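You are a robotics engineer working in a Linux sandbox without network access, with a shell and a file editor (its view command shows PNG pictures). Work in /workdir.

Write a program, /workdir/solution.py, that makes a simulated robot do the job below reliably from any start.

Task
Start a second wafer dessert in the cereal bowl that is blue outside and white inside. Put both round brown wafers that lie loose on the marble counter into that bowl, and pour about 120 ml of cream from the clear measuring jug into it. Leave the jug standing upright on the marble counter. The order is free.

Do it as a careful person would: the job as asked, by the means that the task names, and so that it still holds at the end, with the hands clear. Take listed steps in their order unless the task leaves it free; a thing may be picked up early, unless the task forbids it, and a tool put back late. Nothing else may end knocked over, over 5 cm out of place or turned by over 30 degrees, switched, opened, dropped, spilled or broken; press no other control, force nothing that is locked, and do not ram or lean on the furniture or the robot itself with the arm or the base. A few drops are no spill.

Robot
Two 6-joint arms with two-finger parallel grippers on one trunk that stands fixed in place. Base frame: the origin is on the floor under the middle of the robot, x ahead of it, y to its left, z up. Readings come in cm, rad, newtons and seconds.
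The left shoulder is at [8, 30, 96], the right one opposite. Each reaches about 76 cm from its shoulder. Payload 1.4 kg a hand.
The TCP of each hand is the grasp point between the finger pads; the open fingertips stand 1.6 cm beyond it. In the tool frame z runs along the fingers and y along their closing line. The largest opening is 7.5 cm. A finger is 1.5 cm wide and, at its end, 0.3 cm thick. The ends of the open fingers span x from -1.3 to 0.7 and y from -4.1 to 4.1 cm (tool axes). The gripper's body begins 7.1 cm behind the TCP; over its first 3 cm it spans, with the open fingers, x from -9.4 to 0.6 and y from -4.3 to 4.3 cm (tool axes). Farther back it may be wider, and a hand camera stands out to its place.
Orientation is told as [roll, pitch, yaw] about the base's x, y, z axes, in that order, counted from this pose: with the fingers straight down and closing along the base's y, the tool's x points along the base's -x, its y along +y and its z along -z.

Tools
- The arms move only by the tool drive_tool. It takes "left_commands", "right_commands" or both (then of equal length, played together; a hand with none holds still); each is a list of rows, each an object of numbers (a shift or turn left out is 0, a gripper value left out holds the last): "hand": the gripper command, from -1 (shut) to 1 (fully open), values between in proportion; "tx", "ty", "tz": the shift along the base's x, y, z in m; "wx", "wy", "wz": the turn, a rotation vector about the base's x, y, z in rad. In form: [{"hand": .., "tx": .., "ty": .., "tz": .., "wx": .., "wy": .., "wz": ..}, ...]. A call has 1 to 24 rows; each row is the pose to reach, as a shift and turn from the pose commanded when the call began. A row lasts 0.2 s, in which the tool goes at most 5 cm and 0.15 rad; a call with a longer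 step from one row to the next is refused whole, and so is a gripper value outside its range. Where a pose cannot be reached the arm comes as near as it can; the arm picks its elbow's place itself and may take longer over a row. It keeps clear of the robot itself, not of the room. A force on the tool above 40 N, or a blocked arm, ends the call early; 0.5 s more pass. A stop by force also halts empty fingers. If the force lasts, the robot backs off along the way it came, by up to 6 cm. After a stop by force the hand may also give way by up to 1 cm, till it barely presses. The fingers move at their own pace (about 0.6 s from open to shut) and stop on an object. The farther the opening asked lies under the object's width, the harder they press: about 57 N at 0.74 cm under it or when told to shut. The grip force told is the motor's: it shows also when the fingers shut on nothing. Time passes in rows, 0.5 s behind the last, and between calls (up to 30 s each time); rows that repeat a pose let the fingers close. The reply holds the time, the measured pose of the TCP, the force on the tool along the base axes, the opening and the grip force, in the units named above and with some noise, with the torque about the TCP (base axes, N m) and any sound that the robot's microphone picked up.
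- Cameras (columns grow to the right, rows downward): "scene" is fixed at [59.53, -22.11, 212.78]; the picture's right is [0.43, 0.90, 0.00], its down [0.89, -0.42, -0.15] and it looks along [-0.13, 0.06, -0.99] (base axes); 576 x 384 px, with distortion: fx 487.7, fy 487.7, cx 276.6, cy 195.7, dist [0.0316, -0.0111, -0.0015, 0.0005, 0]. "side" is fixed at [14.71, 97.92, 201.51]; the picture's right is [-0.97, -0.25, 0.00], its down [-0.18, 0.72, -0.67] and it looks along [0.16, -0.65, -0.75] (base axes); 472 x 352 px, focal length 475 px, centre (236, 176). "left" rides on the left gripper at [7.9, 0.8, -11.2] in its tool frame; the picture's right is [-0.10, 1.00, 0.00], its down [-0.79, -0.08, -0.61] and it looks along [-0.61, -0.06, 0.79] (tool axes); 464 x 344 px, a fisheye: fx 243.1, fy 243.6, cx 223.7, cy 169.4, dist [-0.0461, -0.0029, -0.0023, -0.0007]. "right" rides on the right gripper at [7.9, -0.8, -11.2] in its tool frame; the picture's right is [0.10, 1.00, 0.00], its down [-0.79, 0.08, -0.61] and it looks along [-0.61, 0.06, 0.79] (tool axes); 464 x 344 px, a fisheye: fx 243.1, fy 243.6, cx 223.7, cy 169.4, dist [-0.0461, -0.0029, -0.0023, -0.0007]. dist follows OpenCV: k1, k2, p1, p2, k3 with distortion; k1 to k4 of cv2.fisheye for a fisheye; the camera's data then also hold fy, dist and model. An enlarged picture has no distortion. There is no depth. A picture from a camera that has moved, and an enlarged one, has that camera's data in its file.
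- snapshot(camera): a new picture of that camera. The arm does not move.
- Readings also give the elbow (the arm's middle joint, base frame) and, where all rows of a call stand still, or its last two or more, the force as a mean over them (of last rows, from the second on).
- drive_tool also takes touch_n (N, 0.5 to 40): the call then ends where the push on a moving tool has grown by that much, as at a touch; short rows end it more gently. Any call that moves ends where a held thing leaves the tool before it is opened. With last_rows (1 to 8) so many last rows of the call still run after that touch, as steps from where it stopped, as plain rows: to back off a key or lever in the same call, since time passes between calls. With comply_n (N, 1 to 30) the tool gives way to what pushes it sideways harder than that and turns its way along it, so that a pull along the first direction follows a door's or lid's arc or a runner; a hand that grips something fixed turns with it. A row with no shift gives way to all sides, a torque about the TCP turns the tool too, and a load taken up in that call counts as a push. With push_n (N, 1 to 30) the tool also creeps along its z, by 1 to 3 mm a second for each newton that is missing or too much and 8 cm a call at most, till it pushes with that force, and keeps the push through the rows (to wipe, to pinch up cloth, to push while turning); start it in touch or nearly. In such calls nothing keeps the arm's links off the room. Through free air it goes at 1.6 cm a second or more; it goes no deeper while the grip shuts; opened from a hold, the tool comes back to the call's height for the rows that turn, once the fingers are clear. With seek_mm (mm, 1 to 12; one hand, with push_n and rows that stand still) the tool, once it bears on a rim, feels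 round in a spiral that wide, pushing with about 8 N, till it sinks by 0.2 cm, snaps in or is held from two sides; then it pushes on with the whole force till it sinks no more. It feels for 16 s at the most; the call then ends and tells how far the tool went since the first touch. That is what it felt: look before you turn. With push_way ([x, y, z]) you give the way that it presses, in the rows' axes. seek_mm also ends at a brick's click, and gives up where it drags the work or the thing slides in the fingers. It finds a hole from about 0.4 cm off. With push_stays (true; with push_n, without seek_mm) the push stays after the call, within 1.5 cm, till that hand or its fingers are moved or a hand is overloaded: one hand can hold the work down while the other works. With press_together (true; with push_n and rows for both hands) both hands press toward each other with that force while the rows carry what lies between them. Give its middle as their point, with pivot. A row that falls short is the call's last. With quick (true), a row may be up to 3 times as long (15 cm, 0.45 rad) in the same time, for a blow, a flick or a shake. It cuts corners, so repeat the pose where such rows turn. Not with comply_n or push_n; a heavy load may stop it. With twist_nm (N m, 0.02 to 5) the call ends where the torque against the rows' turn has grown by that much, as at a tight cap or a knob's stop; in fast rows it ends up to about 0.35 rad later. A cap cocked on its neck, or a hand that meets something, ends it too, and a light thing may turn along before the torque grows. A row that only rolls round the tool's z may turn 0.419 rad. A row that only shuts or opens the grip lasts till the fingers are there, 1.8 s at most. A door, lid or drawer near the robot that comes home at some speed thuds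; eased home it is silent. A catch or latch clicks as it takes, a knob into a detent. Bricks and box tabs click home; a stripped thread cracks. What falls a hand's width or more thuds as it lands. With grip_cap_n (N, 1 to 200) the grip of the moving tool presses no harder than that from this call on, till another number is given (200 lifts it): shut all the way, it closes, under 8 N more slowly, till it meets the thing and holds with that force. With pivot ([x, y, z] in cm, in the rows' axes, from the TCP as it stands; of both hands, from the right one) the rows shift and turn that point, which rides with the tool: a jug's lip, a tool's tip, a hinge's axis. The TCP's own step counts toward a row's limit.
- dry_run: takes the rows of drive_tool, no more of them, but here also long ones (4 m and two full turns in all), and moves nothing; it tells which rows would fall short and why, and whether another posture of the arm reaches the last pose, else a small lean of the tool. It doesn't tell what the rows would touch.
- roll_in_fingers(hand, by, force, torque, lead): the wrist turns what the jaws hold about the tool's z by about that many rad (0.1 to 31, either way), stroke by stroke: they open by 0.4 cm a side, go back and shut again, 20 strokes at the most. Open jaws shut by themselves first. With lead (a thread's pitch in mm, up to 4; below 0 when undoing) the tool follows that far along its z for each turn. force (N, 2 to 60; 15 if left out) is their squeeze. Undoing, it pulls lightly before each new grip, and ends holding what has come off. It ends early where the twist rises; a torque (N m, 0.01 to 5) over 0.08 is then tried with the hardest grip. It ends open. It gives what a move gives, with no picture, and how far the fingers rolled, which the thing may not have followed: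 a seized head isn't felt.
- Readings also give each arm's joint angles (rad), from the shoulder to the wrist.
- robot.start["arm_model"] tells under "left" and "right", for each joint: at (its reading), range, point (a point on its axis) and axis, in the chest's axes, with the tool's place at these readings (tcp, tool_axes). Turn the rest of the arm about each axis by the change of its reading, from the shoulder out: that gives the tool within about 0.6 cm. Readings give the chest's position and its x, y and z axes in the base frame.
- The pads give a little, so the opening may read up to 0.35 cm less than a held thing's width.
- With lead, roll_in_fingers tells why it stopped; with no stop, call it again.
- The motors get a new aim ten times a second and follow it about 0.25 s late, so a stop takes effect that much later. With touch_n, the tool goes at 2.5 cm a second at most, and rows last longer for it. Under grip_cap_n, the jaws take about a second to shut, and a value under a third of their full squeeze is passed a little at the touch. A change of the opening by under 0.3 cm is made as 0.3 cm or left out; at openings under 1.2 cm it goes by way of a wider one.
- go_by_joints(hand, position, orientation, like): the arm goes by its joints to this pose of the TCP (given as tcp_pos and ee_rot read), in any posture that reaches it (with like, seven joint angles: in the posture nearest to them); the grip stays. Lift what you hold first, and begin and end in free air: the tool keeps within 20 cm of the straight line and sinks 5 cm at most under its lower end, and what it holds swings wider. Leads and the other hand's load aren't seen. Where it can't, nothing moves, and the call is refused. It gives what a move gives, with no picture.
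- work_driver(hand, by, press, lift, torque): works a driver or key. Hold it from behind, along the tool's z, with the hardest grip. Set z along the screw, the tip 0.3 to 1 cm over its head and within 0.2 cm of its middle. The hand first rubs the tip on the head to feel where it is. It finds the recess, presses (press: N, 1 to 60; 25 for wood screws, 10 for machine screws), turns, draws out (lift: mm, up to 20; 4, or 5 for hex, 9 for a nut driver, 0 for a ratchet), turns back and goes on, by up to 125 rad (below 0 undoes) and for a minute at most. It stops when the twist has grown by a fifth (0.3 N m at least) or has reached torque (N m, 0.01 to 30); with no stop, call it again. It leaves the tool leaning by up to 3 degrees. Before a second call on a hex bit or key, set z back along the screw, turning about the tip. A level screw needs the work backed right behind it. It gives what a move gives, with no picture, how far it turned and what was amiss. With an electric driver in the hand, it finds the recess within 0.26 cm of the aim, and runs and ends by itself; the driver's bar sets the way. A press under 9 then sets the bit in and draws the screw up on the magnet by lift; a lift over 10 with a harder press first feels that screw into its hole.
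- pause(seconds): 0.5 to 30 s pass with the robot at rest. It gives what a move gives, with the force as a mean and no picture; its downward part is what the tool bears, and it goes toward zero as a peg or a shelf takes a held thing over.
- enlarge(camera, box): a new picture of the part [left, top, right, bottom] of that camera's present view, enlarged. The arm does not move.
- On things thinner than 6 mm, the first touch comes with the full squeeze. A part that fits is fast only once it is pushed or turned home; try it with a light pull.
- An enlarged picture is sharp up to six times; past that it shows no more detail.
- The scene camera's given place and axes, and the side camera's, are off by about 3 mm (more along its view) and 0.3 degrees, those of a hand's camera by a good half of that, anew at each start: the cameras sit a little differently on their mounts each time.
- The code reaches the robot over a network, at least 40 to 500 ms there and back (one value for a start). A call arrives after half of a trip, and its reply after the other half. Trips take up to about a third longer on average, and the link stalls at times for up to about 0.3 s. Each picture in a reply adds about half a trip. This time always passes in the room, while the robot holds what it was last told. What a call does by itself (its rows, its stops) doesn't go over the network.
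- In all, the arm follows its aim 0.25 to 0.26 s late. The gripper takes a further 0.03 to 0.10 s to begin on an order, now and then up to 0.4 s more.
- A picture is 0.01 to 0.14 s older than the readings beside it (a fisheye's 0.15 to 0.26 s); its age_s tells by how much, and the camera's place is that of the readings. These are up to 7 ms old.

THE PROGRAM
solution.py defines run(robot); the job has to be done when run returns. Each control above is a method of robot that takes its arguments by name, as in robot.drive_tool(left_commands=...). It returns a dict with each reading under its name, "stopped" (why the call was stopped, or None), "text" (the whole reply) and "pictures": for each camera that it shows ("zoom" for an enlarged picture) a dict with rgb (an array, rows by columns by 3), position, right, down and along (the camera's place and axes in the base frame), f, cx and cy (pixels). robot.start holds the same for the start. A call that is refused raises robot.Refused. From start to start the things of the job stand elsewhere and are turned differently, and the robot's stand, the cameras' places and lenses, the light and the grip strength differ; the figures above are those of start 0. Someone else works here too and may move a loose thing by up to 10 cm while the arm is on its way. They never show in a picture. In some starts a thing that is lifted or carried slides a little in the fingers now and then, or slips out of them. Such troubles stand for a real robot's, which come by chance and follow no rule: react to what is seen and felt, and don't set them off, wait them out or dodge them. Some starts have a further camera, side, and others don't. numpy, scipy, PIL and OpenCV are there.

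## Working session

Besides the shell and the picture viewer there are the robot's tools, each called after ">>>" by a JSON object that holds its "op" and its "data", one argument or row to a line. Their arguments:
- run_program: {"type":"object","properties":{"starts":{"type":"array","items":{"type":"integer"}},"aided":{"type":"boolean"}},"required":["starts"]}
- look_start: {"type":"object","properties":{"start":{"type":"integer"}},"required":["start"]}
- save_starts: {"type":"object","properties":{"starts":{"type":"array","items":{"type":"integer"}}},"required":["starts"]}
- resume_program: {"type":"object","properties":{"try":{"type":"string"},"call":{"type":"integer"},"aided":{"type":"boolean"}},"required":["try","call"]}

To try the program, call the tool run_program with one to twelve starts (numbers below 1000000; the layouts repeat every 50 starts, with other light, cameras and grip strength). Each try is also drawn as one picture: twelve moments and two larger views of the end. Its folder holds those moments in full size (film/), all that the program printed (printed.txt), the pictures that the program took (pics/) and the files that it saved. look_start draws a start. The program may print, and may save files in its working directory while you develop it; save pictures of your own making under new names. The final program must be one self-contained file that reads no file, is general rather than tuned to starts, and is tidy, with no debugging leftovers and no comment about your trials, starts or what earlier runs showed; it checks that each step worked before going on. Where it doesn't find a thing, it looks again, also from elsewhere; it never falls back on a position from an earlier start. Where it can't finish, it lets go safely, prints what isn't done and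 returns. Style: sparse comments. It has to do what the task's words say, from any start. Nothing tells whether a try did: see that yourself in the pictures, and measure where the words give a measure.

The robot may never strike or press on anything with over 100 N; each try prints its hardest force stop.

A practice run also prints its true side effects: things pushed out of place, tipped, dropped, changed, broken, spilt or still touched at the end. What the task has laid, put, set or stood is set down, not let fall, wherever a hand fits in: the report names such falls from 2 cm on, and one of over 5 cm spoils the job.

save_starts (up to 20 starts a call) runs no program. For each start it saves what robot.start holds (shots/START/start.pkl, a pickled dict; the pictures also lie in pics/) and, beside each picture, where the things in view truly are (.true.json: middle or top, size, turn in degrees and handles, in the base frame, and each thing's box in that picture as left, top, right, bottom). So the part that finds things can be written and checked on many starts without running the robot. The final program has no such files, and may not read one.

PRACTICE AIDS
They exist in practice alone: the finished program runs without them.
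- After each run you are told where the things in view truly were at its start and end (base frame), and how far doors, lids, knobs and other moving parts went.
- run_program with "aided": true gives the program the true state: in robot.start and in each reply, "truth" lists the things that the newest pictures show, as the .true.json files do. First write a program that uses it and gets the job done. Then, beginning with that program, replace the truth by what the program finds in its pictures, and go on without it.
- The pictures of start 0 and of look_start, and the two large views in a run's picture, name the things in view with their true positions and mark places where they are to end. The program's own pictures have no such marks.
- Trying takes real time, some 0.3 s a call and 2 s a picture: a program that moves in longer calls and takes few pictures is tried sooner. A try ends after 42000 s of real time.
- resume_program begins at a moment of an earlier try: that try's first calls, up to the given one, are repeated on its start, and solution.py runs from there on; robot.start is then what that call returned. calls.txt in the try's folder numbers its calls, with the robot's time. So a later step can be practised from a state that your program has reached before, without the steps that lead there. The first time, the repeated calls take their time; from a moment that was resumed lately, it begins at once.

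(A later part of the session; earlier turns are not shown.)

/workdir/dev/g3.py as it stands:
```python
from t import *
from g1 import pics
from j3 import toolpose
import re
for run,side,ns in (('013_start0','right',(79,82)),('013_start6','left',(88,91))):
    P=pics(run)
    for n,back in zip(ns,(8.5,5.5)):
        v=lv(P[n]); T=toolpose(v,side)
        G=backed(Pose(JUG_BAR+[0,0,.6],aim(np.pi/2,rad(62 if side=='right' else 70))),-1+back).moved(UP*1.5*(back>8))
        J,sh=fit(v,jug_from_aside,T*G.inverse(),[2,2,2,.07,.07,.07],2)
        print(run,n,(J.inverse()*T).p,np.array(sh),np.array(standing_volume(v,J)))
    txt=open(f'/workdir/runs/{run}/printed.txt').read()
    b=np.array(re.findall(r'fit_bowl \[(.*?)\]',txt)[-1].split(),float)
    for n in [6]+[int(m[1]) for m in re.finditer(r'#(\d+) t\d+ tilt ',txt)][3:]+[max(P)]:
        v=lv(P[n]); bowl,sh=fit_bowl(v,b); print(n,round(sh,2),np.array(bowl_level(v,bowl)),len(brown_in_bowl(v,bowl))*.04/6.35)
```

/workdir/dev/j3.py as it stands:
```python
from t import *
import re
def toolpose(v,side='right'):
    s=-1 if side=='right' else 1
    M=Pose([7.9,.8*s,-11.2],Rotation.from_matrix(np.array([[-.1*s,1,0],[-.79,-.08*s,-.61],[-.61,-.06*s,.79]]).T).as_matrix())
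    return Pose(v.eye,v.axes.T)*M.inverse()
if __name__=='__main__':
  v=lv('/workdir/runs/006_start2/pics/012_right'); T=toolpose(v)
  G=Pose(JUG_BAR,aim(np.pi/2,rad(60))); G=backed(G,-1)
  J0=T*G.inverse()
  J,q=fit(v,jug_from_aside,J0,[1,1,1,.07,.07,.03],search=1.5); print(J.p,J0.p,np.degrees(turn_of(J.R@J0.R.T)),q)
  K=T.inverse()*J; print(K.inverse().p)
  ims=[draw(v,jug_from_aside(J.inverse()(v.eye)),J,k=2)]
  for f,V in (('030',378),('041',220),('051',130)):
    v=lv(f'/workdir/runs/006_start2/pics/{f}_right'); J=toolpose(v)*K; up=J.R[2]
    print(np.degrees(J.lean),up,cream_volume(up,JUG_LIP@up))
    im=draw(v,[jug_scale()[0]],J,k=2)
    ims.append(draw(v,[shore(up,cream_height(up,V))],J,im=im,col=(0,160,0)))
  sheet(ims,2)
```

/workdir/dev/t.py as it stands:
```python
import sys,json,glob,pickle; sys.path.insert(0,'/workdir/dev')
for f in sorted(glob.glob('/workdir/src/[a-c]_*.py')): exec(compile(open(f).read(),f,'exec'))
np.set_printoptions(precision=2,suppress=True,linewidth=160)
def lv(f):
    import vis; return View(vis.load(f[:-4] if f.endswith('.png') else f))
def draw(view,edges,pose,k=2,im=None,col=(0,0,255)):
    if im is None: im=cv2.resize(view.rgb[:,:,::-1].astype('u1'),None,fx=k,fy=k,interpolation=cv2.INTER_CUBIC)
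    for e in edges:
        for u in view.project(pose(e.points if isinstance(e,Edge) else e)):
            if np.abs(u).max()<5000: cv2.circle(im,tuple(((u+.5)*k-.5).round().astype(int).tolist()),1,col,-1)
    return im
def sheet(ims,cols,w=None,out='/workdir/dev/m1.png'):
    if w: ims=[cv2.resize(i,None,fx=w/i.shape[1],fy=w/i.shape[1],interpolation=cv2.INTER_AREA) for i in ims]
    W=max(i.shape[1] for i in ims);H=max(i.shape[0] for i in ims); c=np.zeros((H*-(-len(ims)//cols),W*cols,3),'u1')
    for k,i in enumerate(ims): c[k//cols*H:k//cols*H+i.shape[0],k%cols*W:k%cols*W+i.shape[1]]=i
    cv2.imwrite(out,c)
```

View /workdir/dev/m1.png

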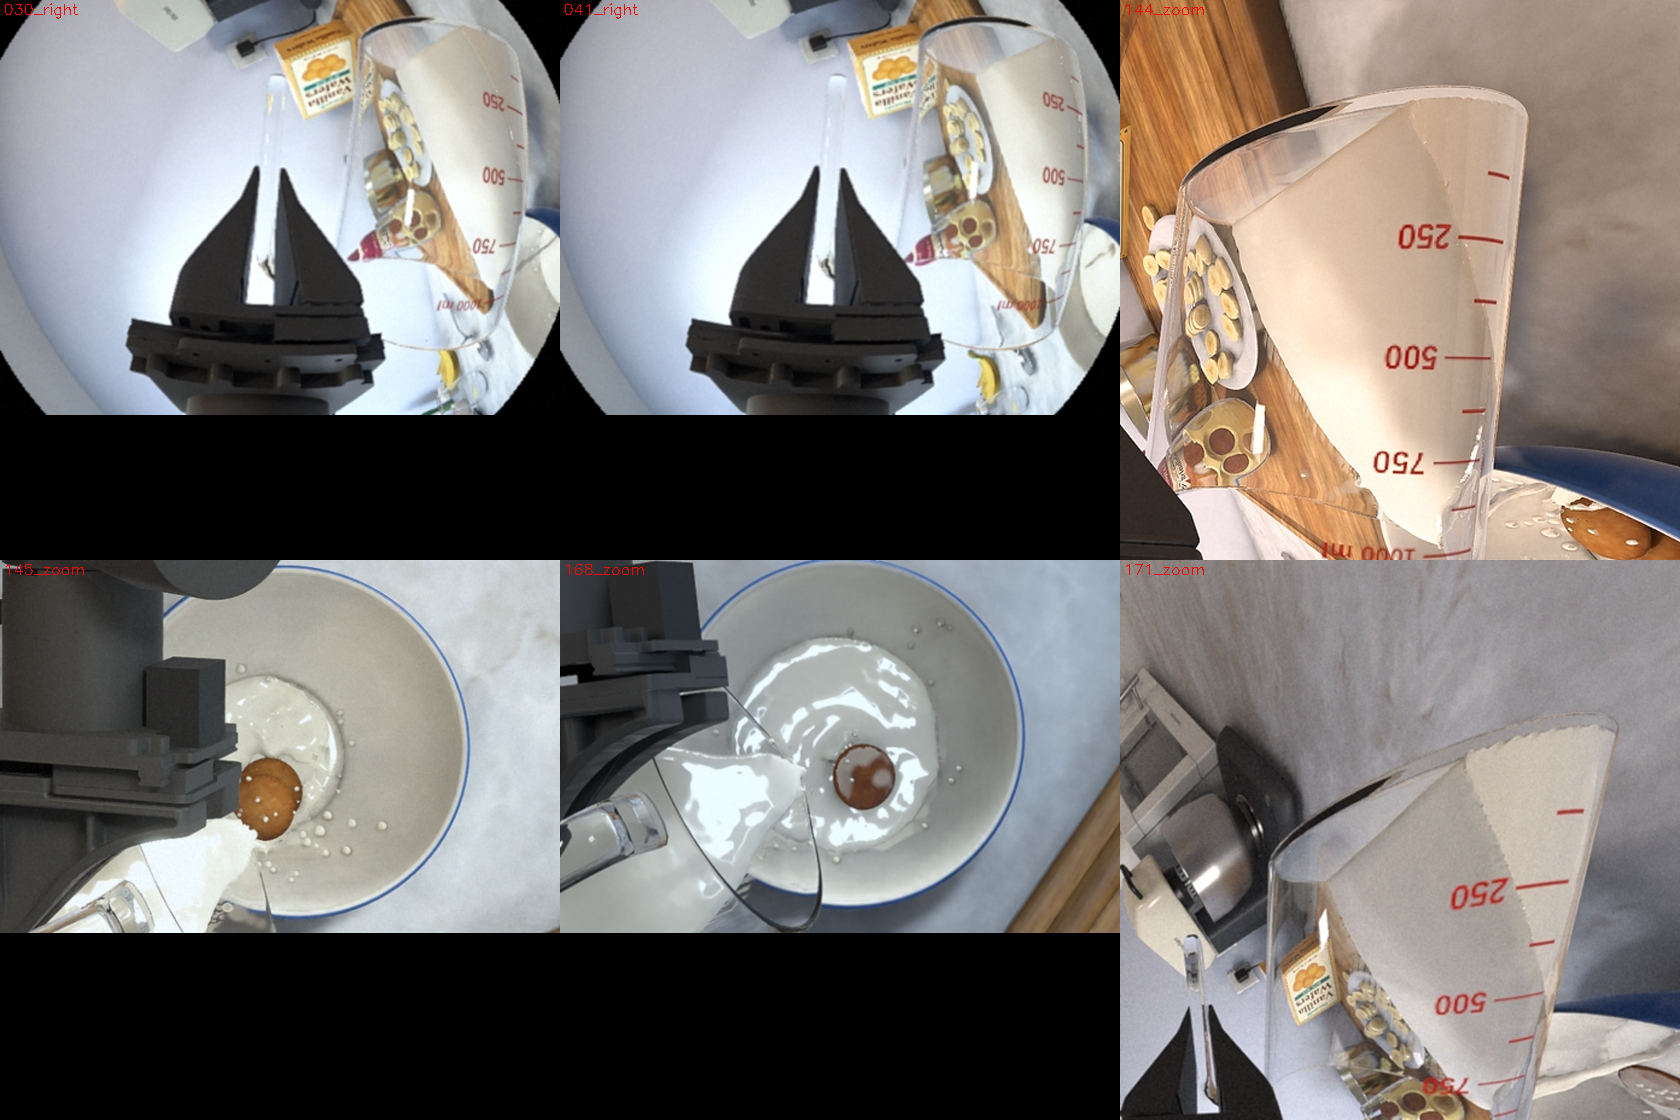

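```bash
cd /workdir/dev; python3 g1.py 013_start0 right 297; python3 g1.py 013_start6 left 357; python3 g3.py
```

```text
104 48.08 [ 9.52 -1.41  8.29] [ 0. -0.  0.] [1.   0.75 1.   1.   0.97] tilt 52.3 (true 54) side -2.9 V 279 q 0.20 head -1.10 91.20 0.2
107 49.35 [ 9.51 -1.43  8.31] [-0.05 -0.15 -0.09] [1.   0.75 1.   1.   0.97] tilt 53.0 (true 54) side -2.9 V 275 q 0.19 head -1.00 91.20 0.12
110 50.68 [ 9.52 -1.46  8.29] [ 0.01 -0.04 -0.26] [1.  0.8 1.  1.  1. ] tilt 55.0 (true 56) side -2.3 V 279 q 0.18 head -0.58 91.20 0.11
113 52.16 [ 9.53 -1.46  8.29] [-0.05 -0.04 -0.18] [1.   0.75 1.   1.   0.97] tilt 57.2 (true 58) side -2.7 V 272 q 0.16 head -0.22 91.20 0.11
116 53.81 [ 9.54 -1.46  8.28] [-0.01  0.01 -0.11] [1.   0.75 1.   1.   1.  ] tilt 59.5 (true 59) side -2.5 V 275 q 0.15 head 0.23 91.20 0.11
119 55.44 [ 8.96 -0.59  7.47] [ 2.08 -1.27 -3.  ] [0.07 0.   0.5  0.7  0.56] tilt 58.9 (true 61) side -6.8 V 248 q 0.10 head -0.17 91.20 0.12
122 56.84 [ 8.94 -0.43  7.87] [ 1.9  -3.91 -1.39] [0.05 0.   0.25 0.73 0.5 ] tilt 57.2 (true 61) side -5.5 V 214 q 0.10 head -0.80 91.20 0.12
125 58.25 [ 9.54 -1.45  8.36] [-0.22 -0.52  0.05] [1.   0.75 1.   1.   1.  ] tilt 61.9 (true 64) side -2.1 V 241 q 0.14 head 0.36 91.90 0.12
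128 59.80 [ 9.54 -1.5   8.34] [-0.22 -0.45 -0.21] [1.   0.75 1.   1.   1.  ] tilt 64.0 (true 64) side -1.5 V 216 q 0.21 head 0.52 92.10 0.11
131 60.86 [ 8.82 -0.26  7.54] [ 0.9  -2.43 -0.97] [0.07 0.   0.5  0.8  0.56] tilt 63.2 (true 66) side -1.4 V 172 q 0.12 head -0.05 92.30 0.12
134 62.31 [ 9.52 -1.45  8.43] [-0.4  -1.08  0.16] [1.   0.75 1.   1.   1.  ] tilt 67.4 (true 68) side 1.0 V 187 q 0.17 head 0.84 92.60 0.11
137 63.62 [ 9.54 -1.47  8.4 ] [-0.49 -0.97  0.1 ] [1.   0.75 1.   1.   1.  ] tilt 67.9 (true 69) side 1.6 V 156 q 0.13 head 0.62 92.80 0.13
140 65.04 [ 9.54 -1.45  8.41] [-0.43 -1.05  0.21] [1.   0.75 1.   1.   1.  ] tilt 69.4 (true 71) side 1.6 V 146 q 0.12 head 0.78 93.10 0.1
112 45.74 [9.35 0.14 7.72] [-0. -0. -0.] [0.78 0.75 0.75 0.97 1.  ] tilt 46.8 (true 48) side -1.2 V 337 q 0.18 head -1.64 91.80 0.19
115 47.04 [9.37 0.17 7.67] [0.17 0.35 0.25] [0.78 0.75 0.75 1.   1.  ] tilt 48.5 (true 48) side -0.7 V 338 q 0.19 head -1.31 91.80 0.12
118 48.53 [9.34 0.12 7.75] [-0.   -0.16 -0.09] [0.75 0.75 0.75 0.93 1.  ] tilt 50.0 (true 51) side -0.9 V 340 q 0.20 head -1.00 91.80 0.11
121 50.16 [9.35 0.16 7.7 ] [-0.16  0.07  0.15] [0.78 0.75 0.75 1.   1.  ] tilt 50.9 (true 51) side -0.8 V 334 q 0.21 head -0.87 91.80 0.11
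124 51.55 [9.35 0.14 7.7 ] [0.04 0.11 0.09] [0.78 0.75 0.75 0.93 1.  ] tilt 53.1 (true 54) side -0.3 V 343 q 0.20 head -0.37 91.80 0.1
127 53.20 [9.36 0.18 7.67] [-0.1   0.23  0.31] [0.78 0.75 0.75 1.   1.  ] tilt 54.2 (true 54) side -1.0 V 333 q 0.23 head -0.25 91.80 0.11
130 54.57 [9.35 0.19 7.67] [-0.16  0.19  0.32] [0.78 0.75 0.75 0.93 1.  ] tilt 55.1 (true 57) side 0.9 V 331 q 0.23 head -0.10 91.80 0.1
133 56.01 [9.35 0.18 7.69] [-0.05  0.13  0.33] [0.78 0.75 0.75 0.97 1.  ] tilt 56.4 (true 58) side 0.8 V 323 q 0.22 head 0.06 91.80 0.1
136 57.58 [9.36 0.17 7.67] [-0.05  0.24  0.28] [0.78 0.75 0.75 1.   1.  ] tilt 57.7 (true 60) side 0.2 V 308 q 0.21 head 0.19 91.80 0.11
139 59.20 [9.39 0.15 7.62] [-0.14  0.4   0.36] [0.75 0.75 0.75 1.   1.  ] tilt 58.7 (true 61) side -0.8 V 282 q 0.18 head 0.14 91.80 0.11
142 60.43 [9.38 0.14 7.68] [0.01 0.14 0.18] [0.78 0.75 0.75 1.   1.  ] tilt 60.0 (true 62) side -0.8 V 262 q 0.21 head 0.22 92.20 0.11
145 62.16 [9.39 0.08 8.06] [ 1.66 -0.37  0.29] [0.85 0.75 0.82 0.97 1.  ] tilt 60.3 (true 64) side 1.0 V 247 q 0.20 head 0.14 92.50 0.11
148 63.58 [9.39 0.09 8.03] [ 1.72 -0.18  0.36] [0.85 0.75 0.82 0.97 1.  ] tilt 61.6 (true 65) side 0.6 V 210 q 0.20 head 0.04 92.60 0.12
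013_start0 79 [ 9.89 -6.56 13.67] [1.   1.   1.   0.9  0.81 0.9 ] [297.17   0.24]
013_start0 82 [ 9.68 -4.13 10.37] [1.   1.   1.   0.97 1.   0.7 ] [301.36   0.28]
6 1.0 [0.86 0.32] 0.0
113 0.71 [0.9  0.35] 1.1968503937007875
116 0.72 [0.88 0.34] 1.2283464566929134
119 0.65 [0.9 0.3] 1.215748031496063
122 0.65 [0.86 0.29] 1.247244094488189
125 0.67 [1.26 0.25] 0.9133858267716536
128 0.64 [1.64 0.26] 1.883464566929134
131 0.68 [2.04 0.26] 1.851968503937008
134 0.67 [2.34 0.25] 1.9653543307086616
137 0.64 [2.52 0.23] 1.9401574803149608
140 0.64 [2.74 0.29] 1.977952755905512
158 1.0 [3.36 0.56] 2.0031496062992127
013_start6 88 [ 9.86 -6.89 12.99] [1.   1.   1.   0.4  0.62 0.85] [356.12   0.29]
013_start6 91 [ 9.46 -4.01 10.02] [1.   1.   1.   1.   0.94 0.65] [348.67   0.14]
6 0.9 [0.8  0.44] 0.0
121 0.86 [0.8  0.34] 1.75748031496063
124 0.88 [0.8  0.33] 1.75748031496063
127 0.81 [0.8  0.33] 1.75748031496063
130 0.79 [0.88 0.25] 1.7763779527559056
133 0.79 [0.88 0.27] 1.7322834645669292
136 0.75 [0.98 0.27] 1.3606299212598427
139 0.75 [1.42 0.34] 0.6236220472440945
142 0.75 [1.78 0.39] 0.6236220472440945
145 0.76 [2.26 0.37] 1.1590551181102364
148 0.68 [2.48 0.36] 1.1590551181102364
165 1.0 [3.12 0.69] 1.8330708661417325
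```

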